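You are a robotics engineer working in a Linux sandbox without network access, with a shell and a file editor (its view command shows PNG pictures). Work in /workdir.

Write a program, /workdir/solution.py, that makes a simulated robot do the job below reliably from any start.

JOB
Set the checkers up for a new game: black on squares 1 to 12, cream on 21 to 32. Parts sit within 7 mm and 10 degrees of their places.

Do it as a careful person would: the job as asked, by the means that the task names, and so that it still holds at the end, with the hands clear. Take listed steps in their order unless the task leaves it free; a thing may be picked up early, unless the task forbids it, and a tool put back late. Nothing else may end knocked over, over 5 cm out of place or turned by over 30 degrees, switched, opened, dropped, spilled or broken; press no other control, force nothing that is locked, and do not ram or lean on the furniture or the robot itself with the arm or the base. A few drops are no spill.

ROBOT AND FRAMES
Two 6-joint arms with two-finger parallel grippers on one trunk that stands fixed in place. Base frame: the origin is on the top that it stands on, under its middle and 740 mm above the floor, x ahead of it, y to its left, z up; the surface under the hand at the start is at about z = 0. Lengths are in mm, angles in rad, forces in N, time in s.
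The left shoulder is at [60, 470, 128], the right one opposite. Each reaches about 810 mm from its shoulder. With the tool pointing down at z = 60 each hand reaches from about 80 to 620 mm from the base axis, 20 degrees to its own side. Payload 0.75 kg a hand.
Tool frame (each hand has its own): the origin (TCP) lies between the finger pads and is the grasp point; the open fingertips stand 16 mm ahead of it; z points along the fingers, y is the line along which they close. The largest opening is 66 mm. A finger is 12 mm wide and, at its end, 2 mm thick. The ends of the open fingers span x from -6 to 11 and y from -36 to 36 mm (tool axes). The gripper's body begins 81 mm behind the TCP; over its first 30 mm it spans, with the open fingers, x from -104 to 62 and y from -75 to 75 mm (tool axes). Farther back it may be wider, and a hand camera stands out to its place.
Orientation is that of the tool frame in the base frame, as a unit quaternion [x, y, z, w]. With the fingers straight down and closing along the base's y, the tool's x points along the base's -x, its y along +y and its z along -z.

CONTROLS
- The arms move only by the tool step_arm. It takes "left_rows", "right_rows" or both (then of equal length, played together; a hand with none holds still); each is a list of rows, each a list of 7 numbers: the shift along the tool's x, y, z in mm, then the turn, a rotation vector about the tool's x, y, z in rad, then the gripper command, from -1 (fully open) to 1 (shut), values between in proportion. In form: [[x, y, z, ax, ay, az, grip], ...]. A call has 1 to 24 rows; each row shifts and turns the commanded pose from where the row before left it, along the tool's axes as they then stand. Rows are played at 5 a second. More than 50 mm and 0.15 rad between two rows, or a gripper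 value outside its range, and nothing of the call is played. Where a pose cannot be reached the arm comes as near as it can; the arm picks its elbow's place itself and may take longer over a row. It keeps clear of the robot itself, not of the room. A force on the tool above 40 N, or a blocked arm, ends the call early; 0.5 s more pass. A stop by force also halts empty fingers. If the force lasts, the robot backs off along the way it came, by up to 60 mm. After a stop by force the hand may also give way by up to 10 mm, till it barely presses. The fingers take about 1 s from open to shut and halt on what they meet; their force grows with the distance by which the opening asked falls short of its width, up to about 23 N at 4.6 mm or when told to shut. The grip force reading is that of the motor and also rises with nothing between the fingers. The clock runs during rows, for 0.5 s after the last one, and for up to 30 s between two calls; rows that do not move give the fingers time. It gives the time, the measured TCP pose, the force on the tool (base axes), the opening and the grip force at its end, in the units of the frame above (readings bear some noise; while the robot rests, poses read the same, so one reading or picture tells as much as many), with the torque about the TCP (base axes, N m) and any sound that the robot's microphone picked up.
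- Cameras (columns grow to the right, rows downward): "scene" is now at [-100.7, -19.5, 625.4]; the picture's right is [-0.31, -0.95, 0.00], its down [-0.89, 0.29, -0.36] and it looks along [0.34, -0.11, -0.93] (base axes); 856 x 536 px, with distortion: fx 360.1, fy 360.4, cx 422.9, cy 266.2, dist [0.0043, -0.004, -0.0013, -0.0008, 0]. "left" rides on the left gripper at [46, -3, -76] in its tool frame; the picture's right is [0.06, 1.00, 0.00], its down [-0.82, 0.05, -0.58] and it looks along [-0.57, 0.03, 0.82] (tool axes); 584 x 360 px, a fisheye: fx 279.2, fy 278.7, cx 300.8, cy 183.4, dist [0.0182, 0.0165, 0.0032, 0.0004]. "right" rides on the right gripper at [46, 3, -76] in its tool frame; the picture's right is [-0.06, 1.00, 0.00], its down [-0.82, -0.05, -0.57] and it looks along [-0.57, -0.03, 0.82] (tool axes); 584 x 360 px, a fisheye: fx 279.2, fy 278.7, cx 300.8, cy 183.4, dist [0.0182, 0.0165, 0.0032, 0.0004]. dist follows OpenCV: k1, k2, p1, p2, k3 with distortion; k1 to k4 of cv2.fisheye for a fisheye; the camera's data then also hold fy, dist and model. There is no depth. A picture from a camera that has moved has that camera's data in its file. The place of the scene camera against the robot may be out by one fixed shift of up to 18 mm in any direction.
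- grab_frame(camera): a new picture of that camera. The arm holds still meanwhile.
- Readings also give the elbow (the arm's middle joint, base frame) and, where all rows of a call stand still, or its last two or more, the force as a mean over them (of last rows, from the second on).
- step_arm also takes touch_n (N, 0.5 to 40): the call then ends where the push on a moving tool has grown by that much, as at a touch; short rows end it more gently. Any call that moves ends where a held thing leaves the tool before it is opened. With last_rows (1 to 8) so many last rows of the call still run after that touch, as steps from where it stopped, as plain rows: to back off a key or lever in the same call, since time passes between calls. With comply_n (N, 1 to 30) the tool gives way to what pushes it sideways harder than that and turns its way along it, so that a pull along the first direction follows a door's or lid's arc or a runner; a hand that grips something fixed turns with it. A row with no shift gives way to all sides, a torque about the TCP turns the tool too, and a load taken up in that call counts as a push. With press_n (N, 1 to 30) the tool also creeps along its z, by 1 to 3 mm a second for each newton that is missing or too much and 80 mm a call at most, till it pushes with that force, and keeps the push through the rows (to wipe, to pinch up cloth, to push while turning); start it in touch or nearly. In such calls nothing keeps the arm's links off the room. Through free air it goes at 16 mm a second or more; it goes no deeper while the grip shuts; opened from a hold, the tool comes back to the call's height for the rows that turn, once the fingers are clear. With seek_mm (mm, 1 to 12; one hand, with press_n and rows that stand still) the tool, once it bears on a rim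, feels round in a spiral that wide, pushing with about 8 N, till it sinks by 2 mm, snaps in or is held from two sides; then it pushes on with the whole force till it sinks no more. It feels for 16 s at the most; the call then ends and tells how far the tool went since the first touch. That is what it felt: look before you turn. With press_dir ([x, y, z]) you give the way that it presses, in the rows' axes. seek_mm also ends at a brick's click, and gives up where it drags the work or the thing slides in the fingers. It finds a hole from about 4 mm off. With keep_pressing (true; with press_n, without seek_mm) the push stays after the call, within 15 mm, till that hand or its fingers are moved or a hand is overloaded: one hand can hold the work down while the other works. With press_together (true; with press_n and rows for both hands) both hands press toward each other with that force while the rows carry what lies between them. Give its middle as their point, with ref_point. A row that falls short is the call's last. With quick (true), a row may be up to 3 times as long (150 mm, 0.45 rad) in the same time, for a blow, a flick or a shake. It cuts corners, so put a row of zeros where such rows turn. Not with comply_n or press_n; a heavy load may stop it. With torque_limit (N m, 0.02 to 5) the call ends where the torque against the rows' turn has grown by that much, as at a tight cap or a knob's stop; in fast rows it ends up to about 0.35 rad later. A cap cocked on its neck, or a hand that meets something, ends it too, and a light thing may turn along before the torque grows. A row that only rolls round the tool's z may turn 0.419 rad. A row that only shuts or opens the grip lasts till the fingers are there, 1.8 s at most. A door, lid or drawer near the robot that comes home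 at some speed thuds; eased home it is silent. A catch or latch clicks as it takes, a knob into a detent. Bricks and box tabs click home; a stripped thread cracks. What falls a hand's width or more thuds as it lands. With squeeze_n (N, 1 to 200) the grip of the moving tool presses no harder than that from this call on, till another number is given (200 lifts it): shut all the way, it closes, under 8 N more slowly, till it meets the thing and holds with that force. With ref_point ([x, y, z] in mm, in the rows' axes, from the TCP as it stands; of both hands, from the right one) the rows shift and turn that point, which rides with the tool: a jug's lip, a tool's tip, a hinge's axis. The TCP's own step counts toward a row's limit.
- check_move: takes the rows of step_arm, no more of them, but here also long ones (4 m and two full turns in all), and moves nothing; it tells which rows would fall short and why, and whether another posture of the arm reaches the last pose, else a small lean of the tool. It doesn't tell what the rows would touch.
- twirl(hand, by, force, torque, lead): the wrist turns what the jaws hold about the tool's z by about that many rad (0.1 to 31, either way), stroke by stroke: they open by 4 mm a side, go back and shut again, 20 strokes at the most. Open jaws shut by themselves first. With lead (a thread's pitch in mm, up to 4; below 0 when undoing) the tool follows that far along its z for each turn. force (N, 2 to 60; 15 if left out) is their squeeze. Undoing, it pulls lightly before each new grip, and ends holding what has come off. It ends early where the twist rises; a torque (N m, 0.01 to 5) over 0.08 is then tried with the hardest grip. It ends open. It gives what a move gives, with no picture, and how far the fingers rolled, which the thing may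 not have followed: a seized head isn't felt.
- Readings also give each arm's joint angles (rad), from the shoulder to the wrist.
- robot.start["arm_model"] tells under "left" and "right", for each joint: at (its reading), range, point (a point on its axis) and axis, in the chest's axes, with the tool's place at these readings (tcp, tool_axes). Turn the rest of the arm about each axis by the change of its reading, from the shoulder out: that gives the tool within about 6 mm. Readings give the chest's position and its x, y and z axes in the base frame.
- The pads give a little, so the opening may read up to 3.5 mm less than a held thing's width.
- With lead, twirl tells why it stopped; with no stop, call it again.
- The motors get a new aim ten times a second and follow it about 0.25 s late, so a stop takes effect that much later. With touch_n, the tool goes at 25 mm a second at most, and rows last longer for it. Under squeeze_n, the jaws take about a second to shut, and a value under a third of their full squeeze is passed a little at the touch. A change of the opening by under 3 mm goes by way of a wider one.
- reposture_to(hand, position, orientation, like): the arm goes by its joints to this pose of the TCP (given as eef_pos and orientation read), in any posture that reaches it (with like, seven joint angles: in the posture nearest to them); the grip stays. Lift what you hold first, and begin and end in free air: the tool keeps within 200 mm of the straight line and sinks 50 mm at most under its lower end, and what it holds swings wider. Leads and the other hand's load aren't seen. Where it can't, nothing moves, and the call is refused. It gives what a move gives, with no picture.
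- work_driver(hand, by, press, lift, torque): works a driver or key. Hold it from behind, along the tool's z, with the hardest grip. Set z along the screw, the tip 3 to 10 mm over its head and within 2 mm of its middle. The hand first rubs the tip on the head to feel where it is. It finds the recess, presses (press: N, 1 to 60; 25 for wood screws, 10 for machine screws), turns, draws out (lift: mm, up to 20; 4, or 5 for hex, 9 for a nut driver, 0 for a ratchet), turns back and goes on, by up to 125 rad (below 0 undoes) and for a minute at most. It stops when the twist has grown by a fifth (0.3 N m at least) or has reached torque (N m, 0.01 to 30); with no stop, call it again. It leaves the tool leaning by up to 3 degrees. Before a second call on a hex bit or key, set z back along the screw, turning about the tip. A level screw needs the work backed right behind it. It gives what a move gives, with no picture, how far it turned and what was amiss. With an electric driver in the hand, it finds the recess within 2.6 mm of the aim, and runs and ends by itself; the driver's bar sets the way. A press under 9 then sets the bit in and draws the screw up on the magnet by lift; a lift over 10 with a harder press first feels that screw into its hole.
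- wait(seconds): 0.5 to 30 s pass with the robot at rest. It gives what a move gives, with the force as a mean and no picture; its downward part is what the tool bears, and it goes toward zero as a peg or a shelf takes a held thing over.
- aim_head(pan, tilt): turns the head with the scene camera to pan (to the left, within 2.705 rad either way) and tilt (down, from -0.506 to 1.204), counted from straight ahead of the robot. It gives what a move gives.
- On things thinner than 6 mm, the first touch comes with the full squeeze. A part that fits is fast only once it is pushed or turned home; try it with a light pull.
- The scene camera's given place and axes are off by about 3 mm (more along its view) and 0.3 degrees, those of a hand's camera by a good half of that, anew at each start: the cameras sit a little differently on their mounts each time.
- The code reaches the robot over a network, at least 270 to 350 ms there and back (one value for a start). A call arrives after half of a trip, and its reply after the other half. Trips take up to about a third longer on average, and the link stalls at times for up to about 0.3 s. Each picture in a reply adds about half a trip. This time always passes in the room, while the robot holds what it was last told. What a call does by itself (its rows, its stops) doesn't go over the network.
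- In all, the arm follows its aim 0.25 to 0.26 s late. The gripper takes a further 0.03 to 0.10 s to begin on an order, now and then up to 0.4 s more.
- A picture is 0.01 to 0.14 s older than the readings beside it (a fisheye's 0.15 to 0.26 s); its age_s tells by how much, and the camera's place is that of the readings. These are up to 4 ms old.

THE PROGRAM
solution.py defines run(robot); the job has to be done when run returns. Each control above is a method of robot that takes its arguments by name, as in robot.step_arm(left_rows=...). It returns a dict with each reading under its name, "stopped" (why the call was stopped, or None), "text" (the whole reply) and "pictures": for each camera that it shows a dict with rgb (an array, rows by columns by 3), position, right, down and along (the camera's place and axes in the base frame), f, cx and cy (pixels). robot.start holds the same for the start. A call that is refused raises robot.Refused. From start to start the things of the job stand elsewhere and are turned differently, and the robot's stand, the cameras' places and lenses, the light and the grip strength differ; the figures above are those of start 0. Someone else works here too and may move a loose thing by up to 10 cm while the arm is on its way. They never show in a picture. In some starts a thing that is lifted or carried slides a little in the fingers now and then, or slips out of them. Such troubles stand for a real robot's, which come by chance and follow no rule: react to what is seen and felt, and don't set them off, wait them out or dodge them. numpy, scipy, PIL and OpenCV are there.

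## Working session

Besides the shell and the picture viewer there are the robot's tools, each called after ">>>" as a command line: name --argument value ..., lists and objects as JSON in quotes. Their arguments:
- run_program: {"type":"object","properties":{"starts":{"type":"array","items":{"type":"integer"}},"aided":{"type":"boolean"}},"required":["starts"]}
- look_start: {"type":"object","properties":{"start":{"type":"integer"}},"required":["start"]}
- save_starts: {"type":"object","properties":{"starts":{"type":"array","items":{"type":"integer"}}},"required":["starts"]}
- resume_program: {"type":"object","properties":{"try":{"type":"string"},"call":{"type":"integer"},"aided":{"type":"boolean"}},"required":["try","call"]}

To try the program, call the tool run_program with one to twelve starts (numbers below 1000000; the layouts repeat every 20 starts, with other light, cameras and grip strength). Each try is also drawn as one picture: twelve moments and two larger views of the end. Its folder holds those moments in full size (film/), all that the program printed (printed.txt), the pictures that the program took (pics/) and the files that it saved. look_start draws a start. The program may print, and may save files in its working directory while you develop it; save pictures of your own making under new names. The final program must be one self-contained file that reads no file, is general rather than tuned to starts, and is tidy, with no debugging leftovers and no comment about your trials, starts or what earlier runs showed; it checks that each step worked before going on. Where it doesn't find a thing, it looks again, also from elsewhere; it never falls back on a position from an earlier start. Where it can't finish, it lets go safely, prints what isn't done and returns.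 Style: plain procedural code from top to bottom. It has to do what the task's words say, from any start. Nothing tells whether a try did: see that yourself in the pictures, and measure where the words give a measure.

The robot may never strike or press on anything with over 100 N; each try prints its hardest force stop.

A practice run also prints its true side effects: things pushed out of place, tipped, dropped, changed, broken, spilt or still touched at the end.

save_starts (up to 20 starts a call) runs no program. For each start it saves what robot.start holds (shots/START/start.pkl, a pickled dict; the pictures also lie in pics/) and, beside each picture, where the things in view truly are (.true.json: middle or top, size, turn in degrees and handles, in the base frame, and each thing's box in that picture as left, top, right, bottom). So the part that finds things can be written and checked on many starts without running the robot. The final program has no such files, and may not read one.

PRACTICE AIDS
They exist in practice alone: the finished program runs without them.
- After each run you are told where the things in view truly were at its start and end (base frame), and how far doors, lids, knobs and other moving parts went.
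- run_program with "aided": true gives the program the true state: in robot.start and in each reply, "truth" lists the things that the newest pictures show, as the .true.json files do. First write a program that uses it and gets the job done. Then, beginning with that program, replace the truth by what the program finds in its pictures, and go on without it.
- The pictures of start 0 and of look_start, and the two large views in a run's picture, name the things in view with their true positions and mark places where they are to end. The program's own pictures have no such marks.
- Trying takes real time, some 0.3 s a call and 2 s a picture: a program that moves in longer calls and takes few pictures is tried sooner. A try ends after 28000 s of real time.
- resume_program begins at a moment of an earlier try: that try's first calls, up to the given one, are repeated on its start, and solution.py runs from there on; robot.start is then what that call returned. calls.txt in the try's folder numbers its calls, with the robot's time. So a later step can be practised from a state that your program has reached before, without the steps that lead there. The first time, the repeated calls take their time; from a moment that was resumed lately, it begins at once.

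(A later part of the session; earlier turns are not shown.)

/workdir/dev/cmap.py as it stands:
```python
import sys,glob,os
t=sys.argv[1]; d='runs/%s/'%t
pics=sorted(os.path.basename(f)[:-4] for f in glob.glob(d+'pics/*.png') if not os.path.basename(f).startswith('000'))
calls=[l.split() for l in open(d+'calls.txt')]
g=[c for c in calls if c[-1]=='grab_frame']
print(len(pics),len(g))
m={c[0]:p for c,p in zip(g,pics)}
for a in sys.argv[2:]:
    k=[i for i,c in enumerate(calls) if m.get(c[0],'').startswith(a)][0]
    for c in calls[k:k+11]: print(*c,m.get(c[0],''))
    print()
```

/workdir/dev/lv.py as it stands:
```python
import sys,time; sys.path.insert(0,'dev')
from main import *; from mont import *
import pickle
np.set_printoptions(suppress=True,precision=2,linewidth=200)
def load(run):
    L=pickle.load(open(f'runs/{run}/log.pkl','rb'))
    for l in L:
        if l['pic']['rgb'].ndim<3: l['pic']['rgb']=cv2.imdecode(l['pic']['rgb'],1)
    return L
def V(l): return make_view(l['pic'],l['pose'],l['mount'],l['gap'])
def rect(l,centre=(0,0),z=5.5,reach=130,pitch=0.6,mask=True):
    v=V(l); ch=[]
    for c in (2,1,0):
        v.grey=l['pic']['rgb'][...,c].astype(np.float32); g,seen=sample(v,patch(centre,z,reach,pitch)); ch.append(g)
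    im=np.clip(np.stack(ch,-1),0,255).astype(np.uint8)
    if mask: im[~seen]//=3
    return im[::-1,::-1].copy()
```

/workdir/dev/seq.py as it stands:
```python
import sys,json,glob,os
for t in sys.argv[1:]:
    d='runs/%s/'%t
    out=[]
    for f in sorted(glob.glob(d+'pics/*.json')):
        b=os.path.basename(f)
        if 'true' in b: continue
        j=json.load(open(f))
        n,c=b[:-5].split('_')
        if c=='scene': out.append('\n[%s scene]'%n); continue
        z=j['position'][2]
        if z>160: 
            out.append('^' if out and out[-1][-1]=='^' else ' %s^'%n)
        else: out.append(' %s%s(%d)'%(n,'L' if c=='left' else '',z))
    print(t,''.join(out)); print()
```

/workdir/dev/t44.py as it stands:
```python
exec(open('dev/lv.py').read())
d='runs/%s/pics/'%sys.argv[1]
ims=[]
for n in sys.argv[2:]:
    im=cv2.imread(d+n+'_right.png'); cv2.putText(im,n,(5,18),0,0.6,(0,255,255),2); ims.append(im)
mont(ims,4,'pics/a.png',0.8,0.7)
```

>>> run_program --starts '[250,251,252,253,254,255,256,257,258,259]'

```text
start 250: the program ran to its end; ended at 579 s after 432 calls; force stops 0; side effects: none; picture: runs/052_start250/film.png
truly, at the start (base frame, mm): checker middle [351.0, -262.0, 21.0], turned 4.0 degrees; checker middle [351.0, -206.0, 21.0], turned -68.0 degrees; checker middle [351.0, -151.0, 21.0], turned -33.0 degrees; checker middle [351.0, -95.0, 21.0], turned -170.0 degrees; checker middle [323.0, -179.0, 21.0], turned -28.0 degrees; checker middle [323.0, -123.0, 21.0], turned 18.0 degrees; checker middle [324.0, -68.0, 21.0], turned 91.0 degrees; checker middle [156.0, -234.0, 21.0], turned 104.0 degrees; checker middle [157.0, -179.0, 21.0], turned -132.0 degrees; checker middle [158.0, -123.0, 21.0],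 turned -86.0 degrees; checker middle [158.0, -68.0, 21.0], turned -5.0 degrees; checker middle [184.0, -262.0, 21.0], turned -61.0 degrees; checker middle [184.0, -151.0, 21.0], turned -107.0 degrees; checker middle [212.0, -179.0, 21.0], turned -17.0 degrees; checker middle [214.0, -68.0, 21.0], turned -79.0 degrees; checker middle [270.0, -234.0, 21.0], turned -128.0 degrees
truly, at the end (base frame, mm): checker middle [350.0, -262.0, 21.0], turned 2.0 degrees; checker middle [352.0, -206.0, 21.0], turned -70.0 degrees; checker middle [355.0, -151.0, 21.0], turned -35.0 degrees; checker middle [357.0, -96.0, 21.0], turned -172.0 degrees; checker middle [326.0, -178.0, 21.0], turned -30.0 degrees; checker middle [328.0, -122.0, 21.0], turned 15.0 degrees; checker middle [330.0, -67.0, 21.0], turned 89.0 degrees; checker middle [156.0, -226.0, 21.0], turned 101.0 degrees; checker middle [160.0, -171.0, 21.0], turned -134.0 degrees; checker middle [162.0, -115.0, 21.0], turned -88.0 degrees; checker middle [165.0, -60.0, 21.0], turned -8.0 degrees; checker middle [182.0, -255.0, 21.0], turned -64.0 degrees; checker middle [187.0, -144.0, 21.0], turned -109.0 degrees; checker middle [215.0, -173.0, 21.0], turned -19.0 degrees; checker middle [221.0, -62.0, 21.0], turned -81.0 degrees; checker middle [296.0, -260.0, 21.0], turned -40.0 degrees
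The checkers are set up.

start 251: the program ran to its end; ended at 475 s after 382 calls; force stops 0; side effects: none; picture: runs/052_start251/film.png
truly, at the start (base frame, mm): checker middle [351.0, -262.0, 21.0], turned 4.0 degrees; checker middle [351.0, -206.0, 21.0], turned -68.0 degrees; checker middle [352.0, -151.0, 21.0], turned -33.0 degrees; checker middle [351.0, -95.0, 21.0], turned -170.0 degrees; checker middle [323.0, -178.0, 21.0], turned -28.0 degrees; checker middle [323.0, -123.0, 21.0], turned 18.0 degrees; checker middle [324.0, -68.0, 21.0], turned 91.0 degrees; checker middle [156.0, -234.0, 21.0], turned 104.0 degrees; checker middle [157.0, -178.0, 21.0], turned -132.0 degrees; checker middle [158.0, -123.0, 21.0], turned -86.0 degrees; checker middle [158.0, -68.0, 21.0], turned -5.0 degrees; checker middle [184.0, -262.0, 21.0], turned -61.0 degrees; checker middle [184.0, -151.0, 21.0], turned -107.0 degrees; checker middle [212.0, -178.0, 21.0], turned -17.0 degrees; checker middle [214.0, -68.0, 21.0], turned -79.0 degrees; checker middle [270.0, -234.0, 21.0], turned -128.0 degrees
truly, at the end (base frame, mm): checker middle [349.0, -254.0, 21.0], turned 3.0 degrees; checker middle [350.0, -199.0, 21.0], turned -69.0 degrees; checker middle [352.0, -144.0, 21.0], turned -34.0 degrees; checker middle [352.0, -88.0, 21.0], turned -171.0 degrees; checker middle [323.0, -171.0, 21.0], turned -29.0 degrees; checker middle [324.0, -115.0, 21.0], turned 17.0 degrees; checker middle [325.0, -60.0, 21.0], turned 90.0 degrees; checker middle [155.0, -223.0, 21.0], turned 103.0 degrees; checker middle [157.0, -168.0, 21.0], turned -133.0 degrees; checker middle [159.0, -112.0, 21.0], turned -87.0 degrees; checker middle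 [159.0, -57.0, 21.0], turned -6.0 degrees; checker middle [182.0, -251.0, 21.0], turned -62.0 degrees; checker middle [184.0, -140.0, 21.0], turned -108.0 degrees; checker middle [212.0, -169.0, 21.0], turned -18.0 degrees; checker middle [216.0, -58.0, 21.0], turned -80.0 degrees; checker middle [293.0, -255.0, 21.0], turned -39.0 degrees
The checkers are set up.

start 252: the program ran to its end; ended at 470 s after 376 calls; force stops 0; side effects: none; picture: runs/052_start252/film.png
truly, at the start (base frame, mm): checker middle [351.0, -312.0, 21.0], turned 4.0 degrees; checker middle [351.0, -256.0, 21.0], turned -68.0 degrees; checker middle [351.0, -201.0, 21.0], turned -33.0 degrees; checker middle [351.0, -145.0, 21.0], turned -170.0 degrees; checker middle [323.0, -229.0, 21.0], turned -28.0 degrees; checker middle [323.0, -173.0, 21.0], turned 18.0 degrees; checker middle [324.0, -118.0, 21.0], turned 91.0 degrees; checker middle [156.0, -284.0, 21.0], turned 104.0 degrees; checker middle [157.0, -229.0, 21.0], turned -132.0 degrees; checker middle [158.0, -173.0, 21.0], turned -86.0 degrees; checker middle [158.0, -118.0, 21.0], turned -5.0 degrees; checker middle [184.0, -312.0, 21.0], turned -61.0 degrees; checker middle [184.0, -201.0, 21.0], turned -107.0 degrees; checker middle [212.0, -229.0, 21.0], turned -17.0 degrees; checker middle [214.0, -118.0, 21.0], turned -79.0 degrees; checker middle [270.0, -284.0, 21.0], turned -128.0 degrees
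truly, at the end (base frame, mm): checker middle [348.0, -328.0, 21.0], turned 5.0 degrees; checker middle [347.0, -272.0, 21.0], turned -67.0 degrees; checker middle [347.0, -217.0, 21.0], turned -32.0 degrees; checker middle [346.0, -162.0, 21.0], turned -169.0 degrees; checker middle [319.0, -245.0, 21.0], turned -27.0 degrees; checker middle [318.0, -190.0, 21.0], turned 19.0 degrees; checker middle [318.0, -134.0, 21.0], turned 92.0 degrees; checker middle [153.0, -303.0, 21.0], turned 105.0 degrees; checker middle [153.0, -247.0, 21.0], turned -131.0 degrees; checker middle [153.0, -192.0, 21.0], turned -85.0 degrees; checker middle [152.0, -137.0, 21.0], turned -5.0 degrees; checker middle [181.0, -330.0, 21.0], turned -61.0 degrees; checker middle [179.0, -219.0, 21.0], turned -106.0 degrees; checker middle [208.0, -247.0, 21.0], turned -16.0 degrees; checker middle [208.0, -136.0, 21.0], turned -78.0 degrees; checker middle [292.0, -330.0, 21.0], turned -37.0 degrees
The checkers are set up.

start 253: the program ran to its end; ended at 715 s after 559 calls; force stops 1, the hardest at 40 N; side effects: none; picture: runs/052_start253/film.png
truly, at the start (base frame, mm): checker middle [351.0, -262.0, 21.0], turned 4.0 degrees; checker middle [351.0, -206.0, 21.0], turned -68.0 degrees; checker middle [351.0, -151.0, 21.0], turned -33.0 degrees; checker middle [351.0, -95.0, 21.0], turned -170.0 degrees; checker middle [323.0, -179.0, 21.0], turned -28.0 degrees; checker middle [323.0, -123.0, 21.0], turned 18.0 degrees; checker middle [324.0, -68.0, 21.0], turned 91.0 degrees; checker middle [156.0, -234.0, 21.0], turned 104.0 degrees; checker middle [157.0, -179.0, 21.0], turned -132.0 degrees; checker middle [158.0, -123.0, 21.0], turned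 -86.0 degrees; checker middle [158.0, -68.0, 21.0], turned -5.0 degrees; checker middle [184.0, -262.0, 21.0], turned -61.0 degrees; checker middle [184.0, -151.0, 21.0], turned -107.0 degrees; checker middle [212.0, -179.0, 21.0], turned -17.0 degrees; checker middle [214.0, -68.0, 21.0], turned -79.0 degrees; checker middle [270.0, -234.0, 21.0], turned -128.0 degrees
truly, at the end (base frame, mm): checker middle [352.0, -263.0, 21.0], turned 4.0 degrees; checker middle [352.0, -207.0, 21.0], turned -68.0 degrees; checker middle [353.0, -152.0, 21.0], turned -33.0 degrees; checker middle [353.0, -96.0, 21.0], turned -170.0 degrees; checker middle [325.0, -179.0, 21.0], turned -28.0 degrees; checker middle [325.0, -124.0, 21.0], turned 18.0 degrees; checker middle [326.0, -68.0, 21.0], turned 91.0 degrees; checker middle [157.0, -233.0, 21.0], turned 104.0 degrees; checker middle [159.0, -178.0, 21.0], turned -132.0 degrees; checker middle [159.0, -123.0, 21.0], turned -86.0 degrees; checker middle [160.0, -67.0, 21.0], turned -6.0 degrees; checker middle [184.0, -261.0, 21.0], turned -62.0 degrees; checker middle [185.0, -151.0, 21.0], turned -107.0 degrees; checker middle [213.0, -178.0, 21.0], turned -17.0 degrees; checker middle [216.0, -68.0, 21.0], turned -79.0 degrees; checker middle [296.0, -264.0, 21.0], turned -38.0 degrees
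Not done: a man is astray on the board.

start 254: the program ran to its end; ended at 460 s after 371 calls; force stops 0; side effects: none; picture: runs/052_start254/film.png
truly, at the start (base frame, mm): checker middle [351.0, -262.0, 21.0], turned 4.0 degrees; checker middle [351.0, -206.0, 21.0], turned -68.0 degrees; checker middle [352.0, -151.0, 21.0], turned -33.0 degrees; checker middle [351.0, -95.0, 21.0], turned -170.0 degrees; checker middle [323.0, -178.0, 21.0], turned -28.0 degrees; checker middle [323.0, -123.0, 21.0], turned 18.0 degrees; checker middle [324.0, -68.0, 21.0], turned 91.0 degrees; checker middle [156.0, -234.0, 21.0], turned 104.0 degrees; checker middle [157.0, -178.0, 21.0], turned -132.0 degrees; checker middle [158.0, -123.0, 21.0], turned -86.0 degrees; checker middle [158.0, -68.0, 21.0], turned -5.0 degrees; checker middle [184.0, -262.0, 21.0], turned -61.0 degrees; checker middle [184.0, -151.0, 21.0], turned -107.0 degrees; checker middle [212.0, -178.0, 21.0], turned -17.0 degrees; checker middle [214.0, -68.0, 21.0], turned -79.0 degrees; checker middle [270.0, -234.0, 21.0], turned -128.0 degrees
truly, at the end (base frame, mm): checker middle [349.0, -261.0, 21.0], turned 4.0 degrees; checker middle [349.0, -205.0, 21.0], turned -68.0 degrees; checker middle [351.0, -150.0, 21.0], turned -33.0 degrees; checker middle [351.0, -94.0, 21.0], turned -171.0 degrees; checker middle [322.0, -177.0, 21.0], turned -28.0 degrees; checker middle [323.0, -122.0, 21.0], turned 17.0 degrees; checker middle [324.0, -66.0, 21.0], turned 91.0 degrees; checker middle [155.0, -231.0, 21.0], turned 103.0 degrees; checker middle [156.0, -176.0, 21.0], turned -132.0 degrees; checker middle [157.0, -120.0, 21.0], turned -86.0 degrees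; checker middle [158.0, -65.0, 21.0], turned -6.0 degrees; checker middle [182.0, -259.0, 21.0], turned -62.0 degrees; checker middle [183.0, -148.0, 21.0], turned -107.0 degrees; checker middle [211.0, -176.0, 21.0], turned -17.0 degrees; checker middle [214.0, -65.0, 21.0], turned -80.0 degrees; checker middle [294.0, -261.0, 21.0], turned -38.0 degrees
The checkers are set up.

start 255: the program ran to its end; ended at 486 s after 381 calls; force stops 0; side effects: none; picture: runs/052_start255/film.png
truly, at the start (base frame, mm): checker middle [351.0, -262.0, 21.0], turned 4.0 degrees; checker middle [351.0, -206.0, 21.0], turned -68.0 degrees; checker middle [351.0, -151.0, 21.0], turned -33.0 degrees; checker middle [351.0, -95.0, 21.0], turned -170.0 degrees; checker middle [323.0, -179.0, 21.0], turned -28.0 degrees; checker middle [323.0, -123.0, 21.0], turned 18.0 degrees; checker middle [324.0, -68.0, 21.0], turned 91.0 degrees; checker middle [156.0, -234.0, 21.0], turned 104.0 degrees; checker middle [157.0, -179.0, 21.0], turned -132.0 degrees; checker middle [158.0, -123.0, 21.0], turned -86.0 degrees; checker middle [158.0, -68.0, 21.0], turned -5.0 degrees; checker middle [184.0, -262.0, 21.0], turned -61.0 degrees; checker middle [184.0, -151.0, 21.0], turned -107.0 degrees; checker middle [212.0, -179.0, 21.0], turned -17.0 degrees; checker middle [214.0, -68.0, 21.0], turned -79.0 degrees; checker middle [270.0, -234.0, 21.0], turned -128.0 degrees
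truly, at the end (base frame, mm): checker middle [346.0, -274.0, 21.0], turned 3.0 degrees; checker middle [347.0, -218.0, 21.0], turned -69.0 degrees; checker middle [350.0, -163.0, 21.0], turned -34.0 degrees; checker middle [351.0, -108.0, 21.0], turned -172.0 degrees; checker middle [321.0, -190.0, 21.0], turned -29.0 degrees; checker middle [322.0, -135.0, 21.0], turned 16.0 degrees; checker middle [324.0, -79.0, 21.0], turned 90.0 degrees; checker middle [152.0, -240.0, 21.0], turned 102.0 degrees; checker middle [155.0, -185.0, 21.0], turned -133.0 degrees; checker middle [157.0, -129.0, 21.0], turned -87.0 degrees; checker middle [159.0, -74.0, 21.0], turned -7.0 degrees; checker middle [179.0, -269.0, 21.0], turned -63.0 degrees; checker middle [182.0, -158.0, 21.0], turned -109.0 degrees; checker middle [210.0, -186.0, 21.0], turned -18.0 degrees; checker middle [215.0, -76.0, 21.0], turned -81.0 degrees; checker middle [289.0, -274.0, 21.0], turned -40.0 degrees
The checkers are set up.

start 256: the program ran to its end; ended at 499 s after 387 calls; force stops 0; side effects: none; picture: runs/052_start256/film.png
truly, at the start (base frame, mm): checker middle [451.0, -262.0, 21.0], turned 4.0 degrees; checker middle [451.0, -206.0, 21.0], turned -68.0 degrees; checker middle [451.0, -151.0, 21.0], turned -33.0 degrees; checker middle [451.0, -96.0, 21.0], turned -170.0 degrees; checker middle [423.0, -179.0, 21.0], turned -28.0 degrees; checker middle [423.0, -123.0, 21.0], turned 18.0 degrees; checker middle [424.0, -68.0, 21.0], turned 91.0 degrees; checker middle [256.0, -234.0, 21.0], turned 104.0 degrees; checker middle [257.0, -179.0, 21.0], turned -132.0 degrees; checker middle [258.0, -123.0, 21.0], turned -86.0 degrees; checker middle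 [258.0, -68.0, 21.0], turned -5.0 degrees; checker middle [284.0, -262.0, 21.0], turned -61.0 degrees; checker middle [284.0, -151.0, 21.0], turned -107.0 degrees; checker middle [312.0, -179.0, 21.0], turned -17.0 degrees; checker middle [314.0, -68.0, 21.0], turned -79.0 degrees; checker middle [370.0, -234.0, 21.0], turned -128.0 degrees
truly, at the end (base frame, mm): checker middle [452.0, -263.0, 21.0], turned 3.0 degrees; checker middle [453.0, -207.0, 21.0], turned -69.0 degrees; checker middle [455.0, -152.0, 21.0], turned -34.0 degrees; checker middle [456.0, -96.0, 21.0], turned -171.0 degrees; checker middle [426.0, -179.0, 21.0], turned -29.0 degrees; checker middle [427.0, -123.0, 21.0], turned 17.0 degrees; checker middle [429.0, -68.0, 21.0], turned 90.0 degrees; checker middle [258.0, -231.0, 21.0], turned 103.0 degrees; checker middle [260.0, -175.0, 21.0], turned -133.0 degrees; checker middle [262.0, -120.0, 21.0], turned -87.0 degrees; checker middle [263.0, -65.0, 21.0], turned -7.0 degrees; checker middle [285.0, -259.0, 21.0], turned -62.0 degrees; checker middle [287.0, -148.0, 21.0], turned -108.0 degrees; checker middle [315.0, -177.0, 21.0], turned -18.0 degrees; checker middle [319.0, -66.0, 21.0], turned -80.0 degrees; checker middle [396.0, -262.0, 21.0], turned -35.0 degrees
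The checkers are set up.

start 257: the program ran to its end; ended at 465 s after 377 calls; force stops 0; side effects: none; picture: runs/052_start257/film.png
truly, at the start (base frame, mm): checker middle [351.0, -262.0, 21.0], turned 4.0 degrees; checker middle [351.0, -206.0, 21.0], turned -68.0 degrees; checker middle [352.0, -151.0, 21.0], turned -33.0 degrees; checker middle [351.0, -95.0, 21.0], turned -170.0 degrees; checker middle [323.0, -178.0, 21.0], turned -28.0 degrees; checker middle [323.0, -123.0, 21.0], turned 18.0 degrees; checker middle [324.0, -68.0, 21.0], turned 91.0 degrees; checker middle [156.0, -234.0, 21.0], turned 104.0 degrees; checker middle [157.0, -178.0, 21.0], turned -132.0 degrees; checker middle [158.0, -123.0, 21.0], turned -86.0 degrees; checker middle [158.0, -68.0, 21.0], turned -5.0 degrees; checker middle [184.0, -262.0, 21.0], turned -61.0 degrees; checker middle [184.0, -151.0, 21.0], turned -107.0 degrees; checker middle [212.0, -178.0, 21.0], turned -17.0 degrees; checker middle [214.0, -68.0, 21.0], turned -79.0 degrees; checker middle [270.0, -234.0, 21.0], turned -128.0 degrees
truly, at the end (base frame, mm): checker middle [350.0, -266.0, 21.0], turned 4.0 degrees; checker middle [350.0, -211.0, 21.0], turned -68.0 degrees; checker middle [352.0, -156.0, 21.0], turned -33.0 degrees; checker middle [352.0, -100.0, 21.0], turned -170.0 degrees; checker middle [323.0, -183.0, 21.0], turned -28.0 degrees; checker middle [323.0, -128.0, 21.0], turned 17.0 degrees; checker middle [324.0, -72.0, 21.0], turned 91.0 degrees; checker middle [156.0, -237.0, 21.0], turned 103.0 degrees; checker middle [157.0, -182.0, 21.0], turned -132.0 degrees; checker middle [158.0, -126.0, 21.0], turned -86.0 degrees; checker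 middle [158.0, -71.0, 21.0], turned -6.0 degrees; checker middle [183.0, -265.0, 21.0], turned -62.0 degrees; checker middle [184.0, -154.0, 21.0], turned -107.0 degrees; checker middle [212.0, -182.0, 21.0], turned -17.0 degrees; checker middle [215.0, -71.0, 21.0], turned -79.0 degrees; checker middle [294.0, -269.0, 21.0], turned -38.0 degrees
The checkers are set up.

start 258: the program ran to its end; ended at 495 s after 377 calls; force stops 0; side effects: none; picture: runs/052_start258/film.png
truly, at the start (base frame, mm): checker middle [351.0, -262.0, 21.0], turned 4.0 degrees; checker middle [351.0, -206.0, 21.0], turned -68.0 degrees; checker middle [351.0, -151.0, 21.0], turned -33.0 degrees; checker middle [351.0, -95.0, 21.0], turned -170.0 degrees; checker middle [323.0, -179.0, 21.0], turned -28.0 degrees; checker middle [323.0, -123.0, 21.0], turned 18.0 degrees; checker middle [324.0, -68.0, 21.0], turned 91.0 degrees; checker middle [156.0, -234.0, 21.0], turned 104.0 degrees; checker middle [157.0, -179.0, 21.0], turned -132.0 degrees; checker middle [158.0, -123.0, 21.0], turned -86.0 degrees; checker middle [158.0, -68.0, 21.0], turned -5.0 degrees; checker middle [184.0, -262.0, 21.0], turned -61.0 degrees; checker middle [184.0, -151.0, 21.0], turned -107.0 degrees; checker middle [212.0, -179.0, 21.0], turned -17.0 degrees; checker middle [214.0, -68.0, 21.0], turned -79.0 degrees; checker middle [270.0, -234.0, 21.0], turned -128.0 degrees
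truly, at the end (base frame, mm): checker middle [348.0, -274.0, 21.0], turned 6.0 degrees; checker middle [346.0, -218.0, 21.0], turned -66.0 degrees; checker middle [345.0, -163.0, 21.0], turned -31.0 degrees; checker middle [343.0, -107.0, 21.0], turned -168.0 degrees; checker middle [318.0, -191.0, 21.0], turned -26.0 degrees; checker middle [316.0, -136.0, 21.0], turned 20.0 degrees; checker middle [315.0, -81.0, 21.0], turned 93.0 degrees; checker middle [152.0, -252.0, 21.0], turned 106.0 degrees; checker middle [152.0, -196.0, 21.0], turned -130.0 degrees; checker middle [150.0, -141.0, 21.0], turned -84.0 degrees; checker middle [149.0, -86.0, 21.0], turned -4.0 degrees; checker middle [180.0, -279.0, 21.0], turned -60.0 degrees; checker middle [177.0, -168.0, 21.0], turned -105.0 degrees; checker middle [207.0, -195.0, 21.0], turned -15.0 degrees; checker middle [205.0, -84.0, 21.0], turned -77.0 degrees; checker middle [292.0, -277.0, 21.0], turned -36.0 degrees
The checkers are set up.

start 259: the program ran to its end; ended at 512 s after 382 calls; force stops 0; side effects: none; picture: runs/052_start259/film.png
truly, at the start (base frame, mm): checker middle [351.0, -262.0, 21.0], turned 4.0 degrees; checker middle [351.0, -206.0, 21.0], turned -68.0 degrees; checker middle [351.0, -151.0, 21.0], turned -33.0 degrees; checker middle [351.0, -95.0, 21.0], turned -170.0 degrees; checker middle [323.0, -179.0, 21.0], turned -28.0 degrees; checker middle [323.0, -123.0, 21.0], turned 18.0 degrees; checker middle [324.0, -68.0, 21.0], turned 91.0 degrees; checker middle [156.0, -234.0, 21.0], turned 104.0 degrees; checker middle [157.0, -179.0, 21.0], turned -132.0 degrees; checker middle [158.0, -123.0, 21.0], turned -86.0 degrees; checker middle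 [158.0, -68.0, 21.0], turned -5.0 degrees; checker middle [184.0, -262.0, 21.0], turned -61.0 degrees; checker middle [184.0, -151.0, 21.0], turned -107.0 degrees; checker middle [212.0, -179.0, 21.0], turned -17.0 degrees; checker middle [214.0, -68.0, 21.0], turned -79.0 degrees; checker middle [270.0, -234.0, 21.0], turned -128.0 degrees
truly, at the end (base frame, mm): checker middle [354.0, -259.0, 21.0], turned 4.0 degrees; checker middle [354.0, -204.0, 21.0], turned -68.0 degrees; checker middle [355.0, -148.0, 21.0], turned -33.0 degrees; checker middle [355.0, -93.0, 21.0], turned -170.0 degrees; checker middle [327.0, -176.0, 21.0], turned -28.0 degrees; checker middle [327.0, -121.0, 21.0], turned 18.0 degrees; checker middle [328.0, -65.0, 21.0], turned 91.0 degrees; checker middle [160.0, -231.0, 21.0], turned 104.0 degrees; checker middle [161.0, -175.0, 21.0], turned -132.0 degrees; checker middle [162.0, -120.0, 21.0], turned -86.0 degrees; checker middle [162.0, -65.0, 21.0], turned -6.0 degrees; checker middle [187.0, -259.0, 21.0], turned -62.0 degrees; checker middle [188.0, -148.0, 21.0], turned -107.0 degrees; checker middle [216.0, -176.0, 21.0], turned -17.0 degrees; checker middle [218.0, -65.0, 21.0], turned -79.0 degrees; checker middle [298.0, -260.0, 21.0], turned -38.0 degrees
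The checkers are set up.
```

```bash
cd /workdir && python dev/verify.py 052; python dev/seq.py 052_start253 052_start250
```

```text
052_start250 views 8 men 24 wrong [] max from print 5.1, from lattice 3.3 min face 0.27 board moved 5 mm -2.3 deg surveys 4
052_start251 views 8 men 24 wrong [] max from print 3.4, from lattice 3.8 min face 0.26 board moved 9 mm -1.1 deg surveys 3
052_start252 views 8 men 24 wrong [] max from print 3.4, from lattice 2.0 min face 0.23 board moved 18 mm 0.8 deg surveys 3
052_start253  000^^
[000 scene]
[006 scene] 009^^^^^^^^^^ 045(140) 051(119) 062(141) 070(120) 078(132) 082(142) 088(119) 100(141) 107(119) 117(132) 120(140) 126(118) 137(140) 143(117) 152(132)
[159 scene] 162^^^^^^^^^ 192(144) 197(120) 208(140) 215(121) 223(136) 226(141) 231(120) 241(143) 248(119) 255(134) 258(143) 264(119) 274(142) 280(118) 288(138) 291(142) 296(119) 306(143) 312(119) 321(135)
[328 scene] 331^^^^^^^^^
[364 scene] 367^^^^^^^^^ 395(144) 400(116) 404(102) 414(143) 420(119) 429(137)
[437 scene] 440^^^^^^^^^^^^^^
[487 scene] 490(143) 495(115) 498(104) 511^^^^^^^^^ 539(155) 545(122) 552(148)
[556 scene] 559^^^^^^^^^^^^^
[605 scene]

052_start250  000^^
[000 scene]
[006 scene] 009^^^^^^^^^^ 044(141) 050(118) 060(140) 066(118) 075(130) 078(138) 084(117) 095(141) 104(116) 112(129) 115(138) 121(118) 132(141) 139(120) 147(134) 151(137) 157(118) 167(139) 175(118)
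[182 scene] 185^^^^^^^^^ 214(144) 220(118) 230(137) 236(118) 244(133) 247(138) 254(118) 263(144) 270(117) 278(135) 281(143) 286(119) 296(141) 302(118) 311(137) 314(140) 319(118) 329(145) 335(117) 344(134) 347(142) 351(118) 362(134) 367(118) 375(132)
[379 scene] 382^^^^^^^^^ 410(141) 415(114) 419(101) 429(141) 435(118) 443(133)
[446 scene] 449^^^^^^^^^
Traceback (most recent call last):
  File "/workdir/dev/verify.py", line 31, in <module>
    men=find_men(vs,np.zeros(3),BOARD+5); facing=read_facing(vs,men)
  File "/workdir/dev/main.py", line 354, in find_men
    men = find_rings(views, patch(place, place[2] + MAN_HEIGHT, reach, 0.6), 0.08)
  File "/workdir/dev/main.py", line 334, in find_rings
    rings, face = roundness(arcs / total, pitch, 3, MAN_RADIUS + 0.7), roundness(arcs / total, pitch, 2, 5.5)
                  ~~~~~~~~~^^^^^^^^^^^^^^^^^^^^^^^^^^^^^^^^^^^^^^^^^^
  File "/workdir/dev/main.py", line 318, in roundness
    for n, part in zip((2, 4), arcs))
                   ~~~^^^^^^^^^^^^^^
TypeError: 'float' object is not iterable
```

View /workdir/runs/052_start253/film.png

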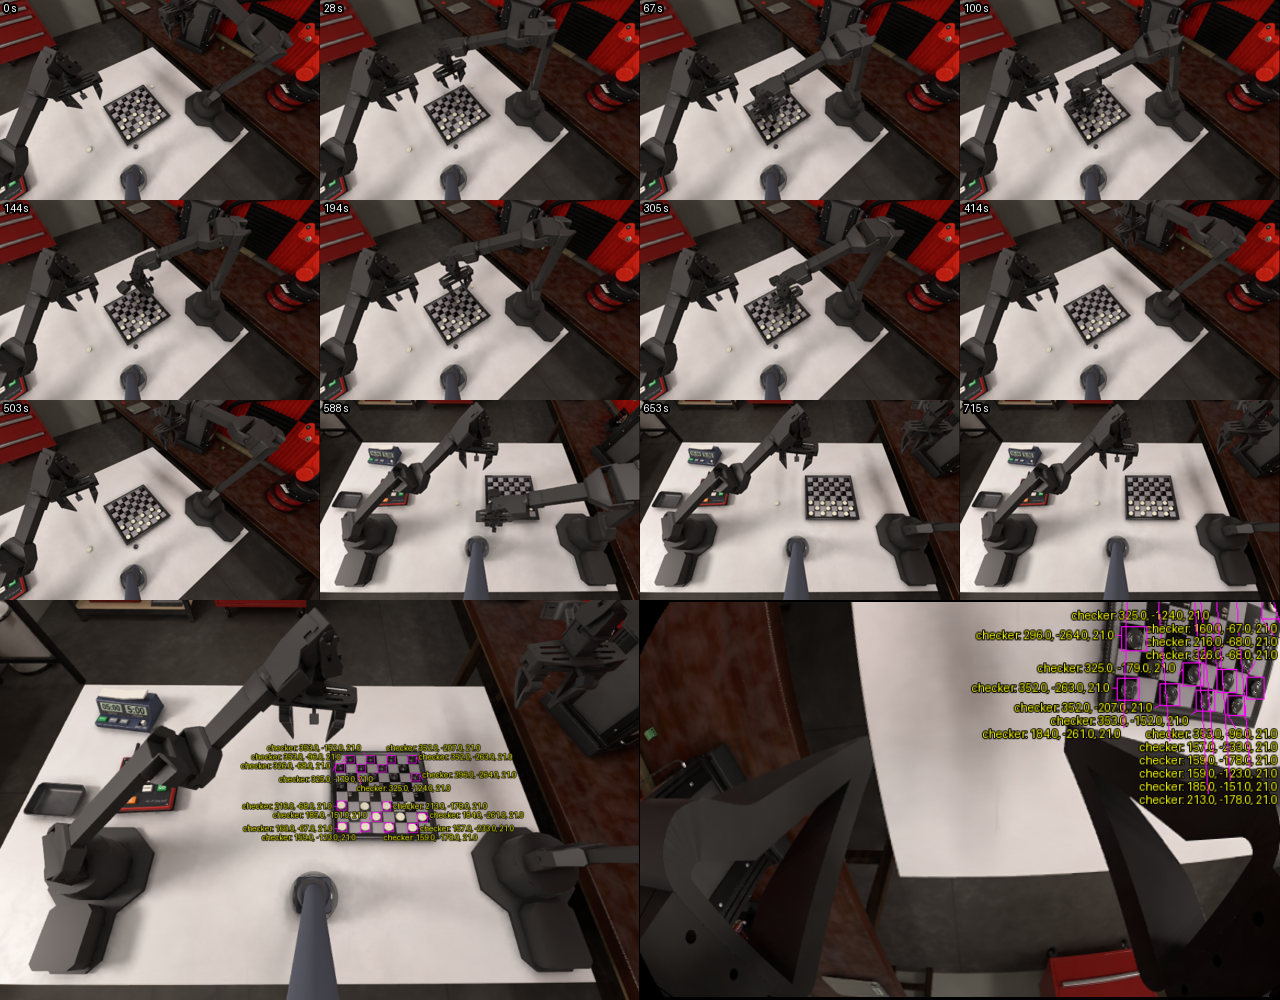

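```bash
cd /workdir && ls runs/052_start253/pics/*.png | sed 's/.*\///; s/_right.png//' | tr '\n' ' ' && python dev/t44.py 052_start253 143 152 162 291 296 306 312 321 331 367 395 400 404 414 420 429 440 490 495 498 511 539 545 552
```

```text
000_left.png 000 000_scene.png 006_scene.png 009 013 017 020 023 027 030 034 037 041 045 051 062 070 078 082 088 100 107 117 120 126 137 143 152 159_scene.png 162 165 169 172 175 178 182 185 188 192 197 208 215 223 226 231 241 248 255 258 264 274 280 288 291 296 306 312 321 328_scene.png 331 334 337 340 343 346 350 353 356 364_scene.png 367 370 373 376 379 382 385 389 392 395 400 404 414 420 429 437_scene.png 440 443 446 449 452 455 458 461 464 468 474 477 480 483 487_scene.png 490 495 498 511 514 517 520 523 526 529 532 536 539 545 552 556_scene.png 559 562 565 568 571 574 577 580 583 592 595 598 601 605_scene.png 
```

View /workdir/pics/a.png

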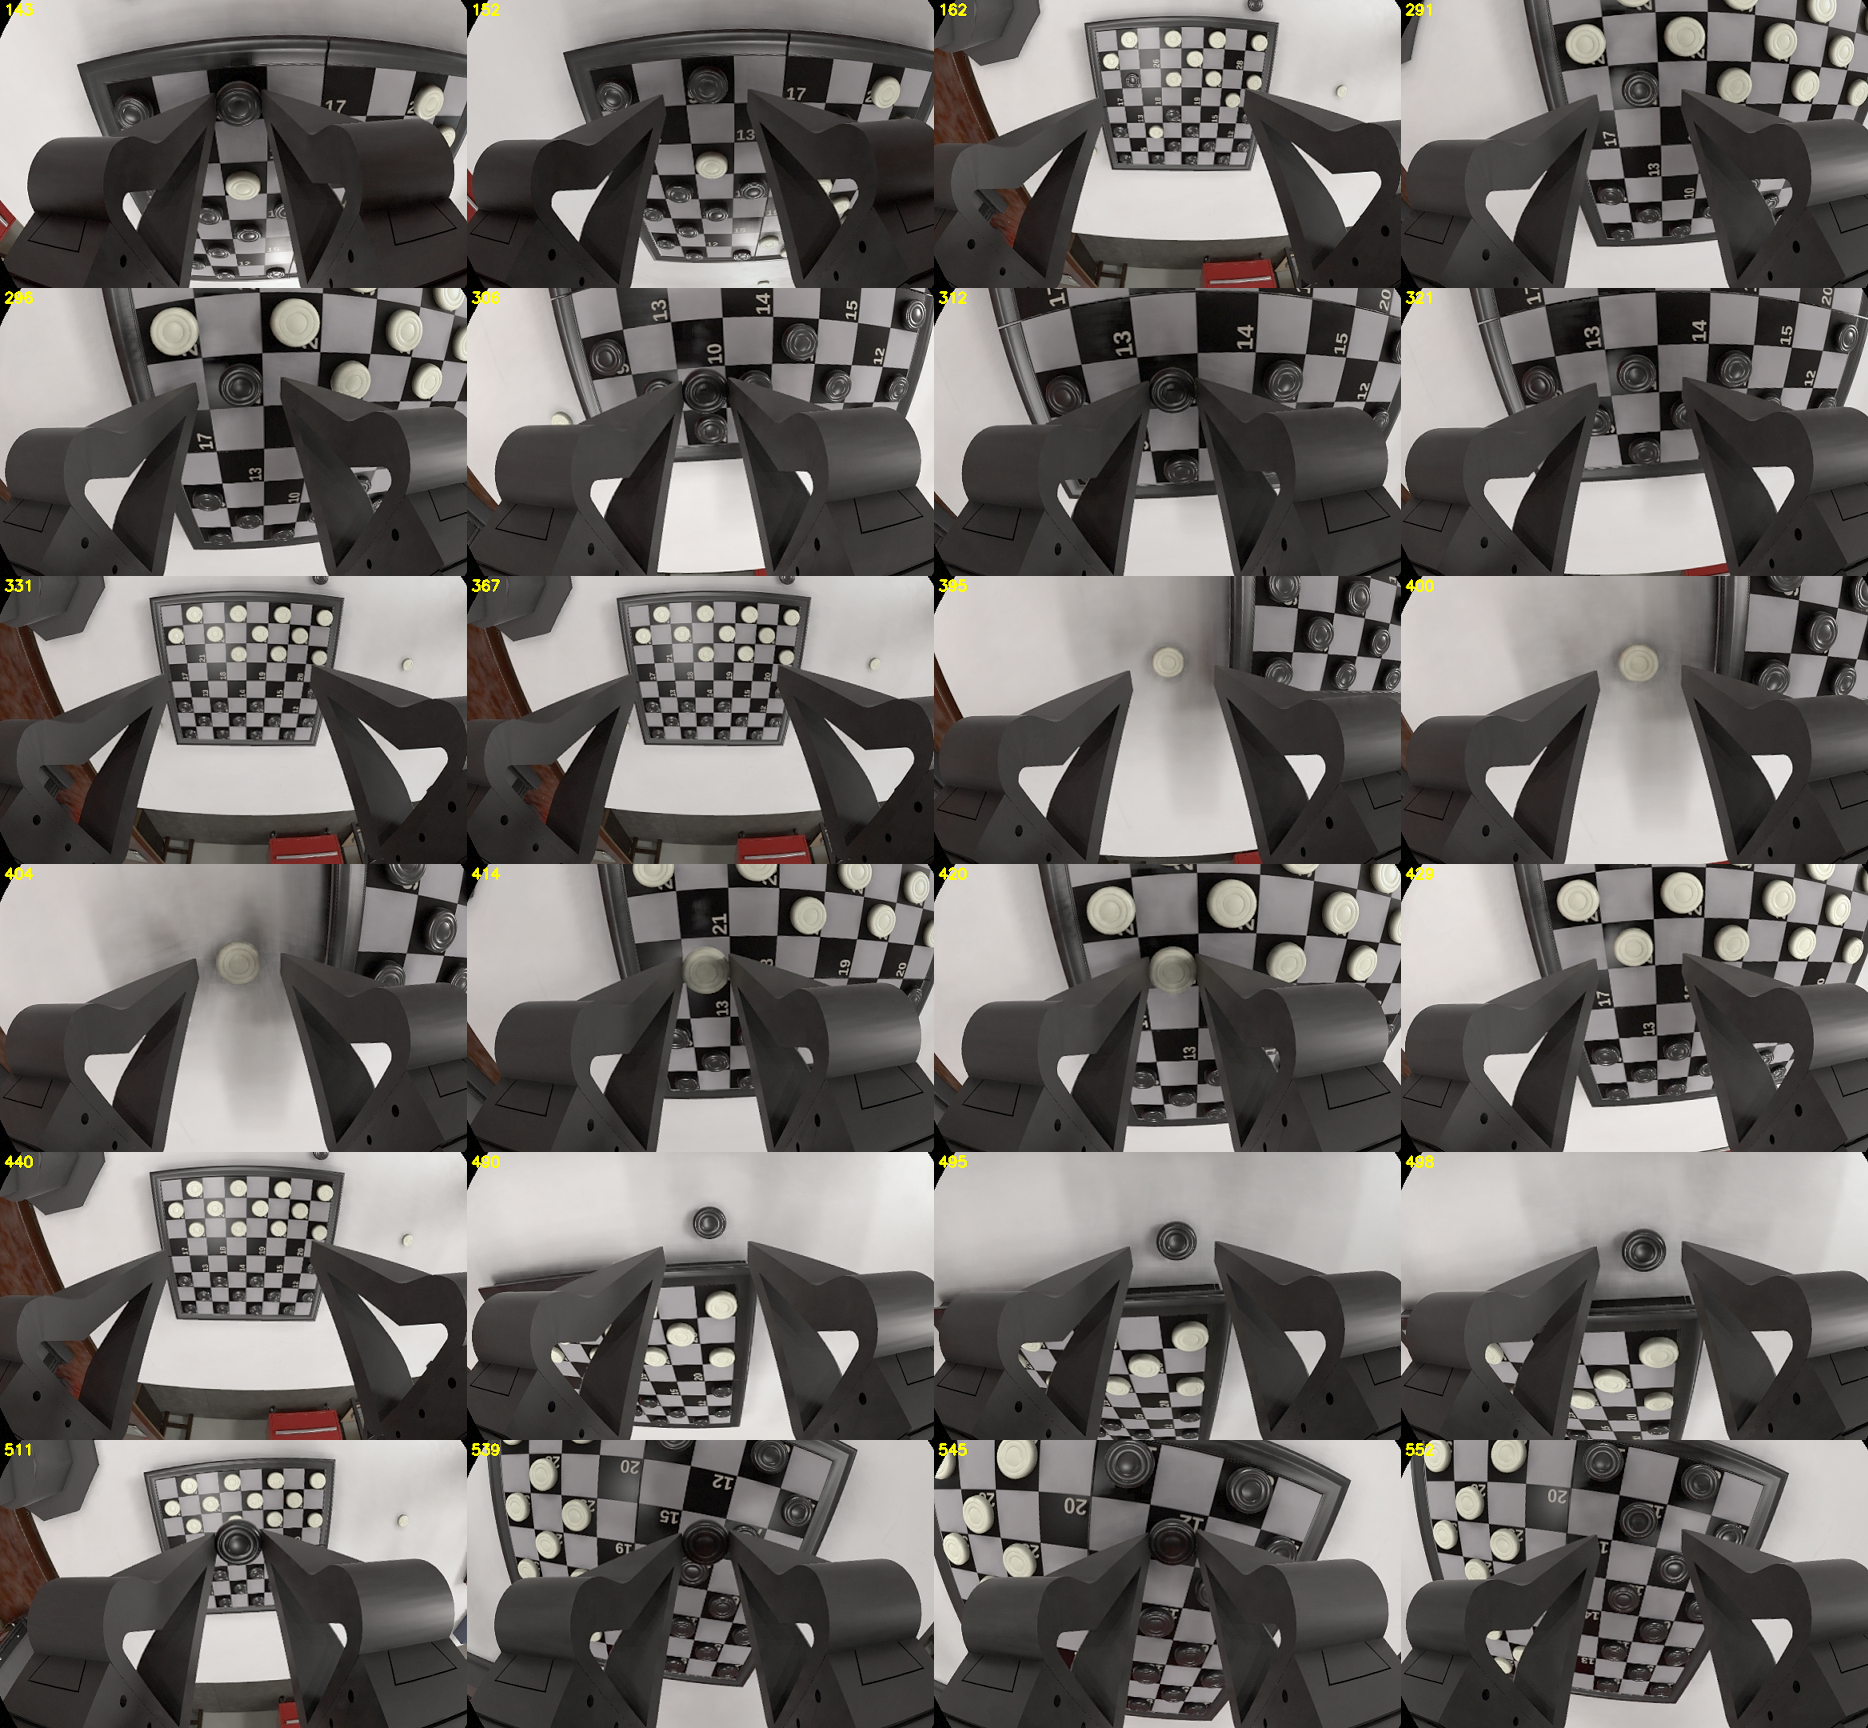

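```bash
cd /workdir && python dev/cmap.py 052_start253 152 321 356 429 498 | cut -c1-60 | paste -sd' ' | fold -w 220; sed -n 383,400p runs/052_start253/calls.txt | paste -sd' '; grep -n -B1 -A14 "^46[0-9] " runs/052_start253/calls.txt | head -0
```

```text
128 128 127 160.9 s grab_frame 152_right 128 161.6 s check_move  129 167.2 s step_arm  130 168.3 s step_arm  131 169.3 s step_arm  132 173.2 s step_arm  133 173.5 s grab_frame 159_scene 134 174.7 s check_move  135 178.0 
s step_arm  136 178.3 s grab_frame 162_right 137 179.0 s check_move   282 360.7 s grab_frame 321_right 283 361.4 s check_move  284 361.7 s check_move  285 365.0 s step_arm  286 366.0 s step_arm  287 367.1 s step_arm  288
 370.9 s step_arm  289 371.3 s grab_frame 328_scene 290 372.5 s check_move  291 375.8 s step_arm  292 376.1 s grab_frame 331_right  316 396.6 s grab_frame 356_right 317 403.4 s check_move  318 403.8 s check_move  319 407
.6 s step_arm  320 408.6 s step_arm  321 409.7 s step_arm  322 413.5 s step_arm  323 413.9 s grab_frame 364_scene 324 415.0 s check_move  325 418.3 s step_arm  326 418.6 s grab_frame 367_right  385 493.0 s grab_frame 429
_right 386 493.7 s check_move  387 494.1 s check_move  388 494.4 s check_move  389 496.6 s step_arm  390 497.9 s step_arm  391 498.9 s step_arm  392 502.8 s step_arm  393 503.1 s grab_frame 437_scene 394 504.2 s check_mo
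ve  395 507.5 s step_arm   453 579.6 s grab_frame 498_right 454 581.2 s step_arm  455 582.5 s step_arm  456 585.1 s step_arm  457 588.3 s step_arm  458 589.9 s step_arm  459 591.6 s step_arm  460 592.0 s check_move  461 
594.3 s step_arm  462 595.8 s step_arm  463 596.2 s check_move  
383 491.1 s step_arm 384 492.6 s step_arm 385 493.0 s grab_frame 386 493.7 s check_move 387 494.1 s check_move 388 494.4 s check_move 389 496.6 s step_arm 390 497.9 s step_arm 391 498.9 s step_arm 392 502.8 s step_arm 393 503.1 s grab_frame 394 504.2 s check_move 395 507.5 s step_arm 396 507.8 s grab_frame 397 508.5 s check_move 398 510.6 s step_arm 399 510.9 s grab_frame 400 511.6 s check_move
```

```bash
cd /workdir && cat > solution.py <<'EOF'
def run(robot):
    print("stopped:", robot.start["stopped"])
    print("\n".join(l for l in robot.start["text"].splitlines() if not l.startswith(("left_", "chest"))))
EOF
```

```text
(no output)
```

>>> resume_program --try "052_start253" --call 129

```text
start 253: the program ran to its end; ended at 161 s after 0 calls; force stops 1, the hardest at 40 N; side effects: none; picture: runs/053_start253/film.png
truly, at the start (base frame, mm): checker middle [351.0, -262.0, 21.0], turned 4.0 degrees; checker middle [351.0, -206.0, 21.0], turned -68.0 degrees; checker middle [351.0, -151.0, 21.0], turned -33.0 degrees; checker middle [351.0, -95.0, 21.0], turned -170.0 degrees; checker middle [323.0, -179.0, 21.0], turned -28.0 degrees; checker middle [323.0, -123.0, 21.0], turned 18.0 degrees; checker middle [324.0, -68.0, 21.0], turned 91.0 degrees; checker middle [156.0, -234.0, 21.0], turned 104.0 degrees; checker middle [157.0, -179.0, 21.0], turned -132.0 degrees; checker middle [158.0, -123.0, 21.0], turned -86.0 degrees; checker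 middle [158.0, -68.0, 21.0], turned -5.0 degrees; checker middle [184.0, -262.0, 21.0], turned -61.0 degrees; checker middle [184.0, -151.0, 21.0], turned -107.0 degrees; checker middle [212.0, -179.0, 21.0], turned -17.0 degrees; checker middle [214.0, -68.0, 21.0], turned -79.0 degrees; checker middle [270.0, -234.0, 21.0], turned -128.0 degrees
truly, at the end (base frame, mm): checker middle [352.0, -258.0, 21.0], turned 4.0 degrees; checker middle [351.0, -202.0, 21.0], turned -68.0 degrees; checker middle [352.0, -147.0, 21.0], turned -33.0 degrees; checker middle [352.0, -92.0, 21.0], turned -170.0 degrees; checker middle [324.0, -175.0, 21.0], turned -28.0 degrees; checker middle [324.0, -119.0, 21.0], turned 18.0 degrees; checker middle [324.0, -64.0, 21.0], turned 91.0 degrees; checker middle [157.0, -230.0, 21.0], turned 104.0 degrees; checker middle [158.0, -175.0, 21.0], turned -132.0 degrees; checker middle [158.0, -119.0, 21.0], turned -85.0 degrees; checker middle [158.0, -64.0, 21.0], turned -5.0 degrees; checker middle [184.0, -258.0, 21.0], turned -61.0 degrees; checker middle [184.0, -147.0, 21.0], turned -107.0 degrees; checker middle [213.0, -175.0, 21.0], turned -17.0 degrees; checker middle [214.0, -64.0, 21.0], turned -79.0 degrees; checker middle [296.0, -262.0, 21.0], turned -37.0 degrees
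stopped: None
time: 161.1
right_eef_pos: [269.7, -82.6, 63.9]
right_orientation: [0.672, 0.74, 0.005, -0.003]
right_contact_force: [-3.6, -6.4, 0.0]
right_moment: [0.13, -0.09, 0.01]
right_finger_gap: 37.2
right_finger_force: 0.1
right_joint angles: [1.073, 0.372, 0.0, 1.62, 0.005, 1.14, 2.545]
right_elbow: [136.3, -327.8, 386.1]
right hand out of reach, approached as far as the arm can: row 24 (row 24: the arm would meet the other arm; short by 8.0 mm and 0.14 rad)
right joints allow a turn about the tool's z of: [0.349, -5.585]
head pan, tilt: [-0.634, 0.984]
stops so far: 1, the hardest at 40 N
```

>>> resume_program --try "052_start253" --call 389

```text
start 253: the program ran to its end; ended at 493 s after 0 calls; force stops 0; side effects: none; picture: runs/054_start253/film.png
truly, at the start (base frame, mm): checker middle [351.0, -262.0, 21.0], turned 4.0 degrees; checker middle [351.0, -206.0, 21.0], turned -68.0 degrees; checker middle [351.0, -151.0, 21.0], turned -33.0 degrees; checker middle [351.0, -95.0, 21.0], turned -170.0 degrees; checker middle [323.0, -179.0, 21.0], turned -28.0 degrees; checker middle [323.0, -123.0, 21.0], turned 18.0 degrees; checker middle [324.0, -68.0, 21.0], turned 91.0 degrees; checker middle [156.0, -234.0, 21.0], turned 104.0 degrees; checker middle [157.0, -179.0, 21.0], turned -132.0 degrees; checker middle [158.0, -123.0, 21.0], turned -86.0 degrees; checker middle [158.0, -68.0, 21.0], turned -5.0 degrees; checker middle [184.0, -262.0, 21.0], turned -61.0 degrees; checker middle [184.0, -151.0, 21.0], turned -107.0 degrees; checker middle [212.0, -179.0, 21.0], turned -17.0 degrees; checker middle [214.0, -68.0, 21.0], turned -79.0 degrees; checker middle [270.0, -234.0, 21.0], turned -128.0 degrees
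truly, at the end (base frame, mm): checker middle [361.0, -241.0, 21.0], turned 5.0 degrees; checker middle [360.0, -186.0, 21.0], turned -67.0 degrees; checker middle [359.0, -130.0, 21.0], turned -31.0 degrees; checker middle [358.0, -75.0, 21.0], turned -169.0 degrees; checker middle [332.0, -159.0, 21.0], turned -26.0 degrees; checker middle [330.0, -103.0, 21.0], turned 19.0 degrees; checker middle [329.0, -48.0, 21.0], turned 92.0 degrees; checker middle [166.0, -218.0, 21.0], turned 105.0 degrees; checker middle [166.0, -162.0, 21.0], turned -131.0 degrees; checker middle [165.0, -107.0, 21.0], turned -84.0 degrees; checker middle [164.0, -51.0, 21.0], turned -4.0 degrees; checker middle [193.0, -245.0, 21.0], turned -60.0 degrees; checker middle [191.0, -134.0, 21.0], turned -106.0 degrees; checker middle [220.0, -161.0, 21.0], turned -16.0 degrees; checker middle [220.0, -50.0, 21.0], turned -78.0 degrees; checker middle [305.0, -247.0, 21.0], turned -36.0 degrees
stopped: None
time: 492.4
right_eef_pos: [265.0, -81.7, 66.1]
right_orientation: [0.152, 0.988, 0.011, -0.008]
right_contact_force: [-3.7, -6.4, -0.1]
right_moment: [0.17, -0.01, -0.04]
right_finger_gap: 37.3
right_finger_force: 0.1
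right_joint angles: [1.075, 0.361, 0.0, 1.627, 0.026, 1.138, 1.367]
right_elbow: [134.3, -329.8, 388.1]
right hand out of reach, approached as far as the arm can: row 6 (row 6: the arm would meet the other arm; short by 13.0 mm and 0.017 rad)
right joints allow a turn about the tool's z of: [1.571, -4.363]
head pan, tilt: [-0.634, 0.984]
stops so far: 1, the hardest at 40 N
```

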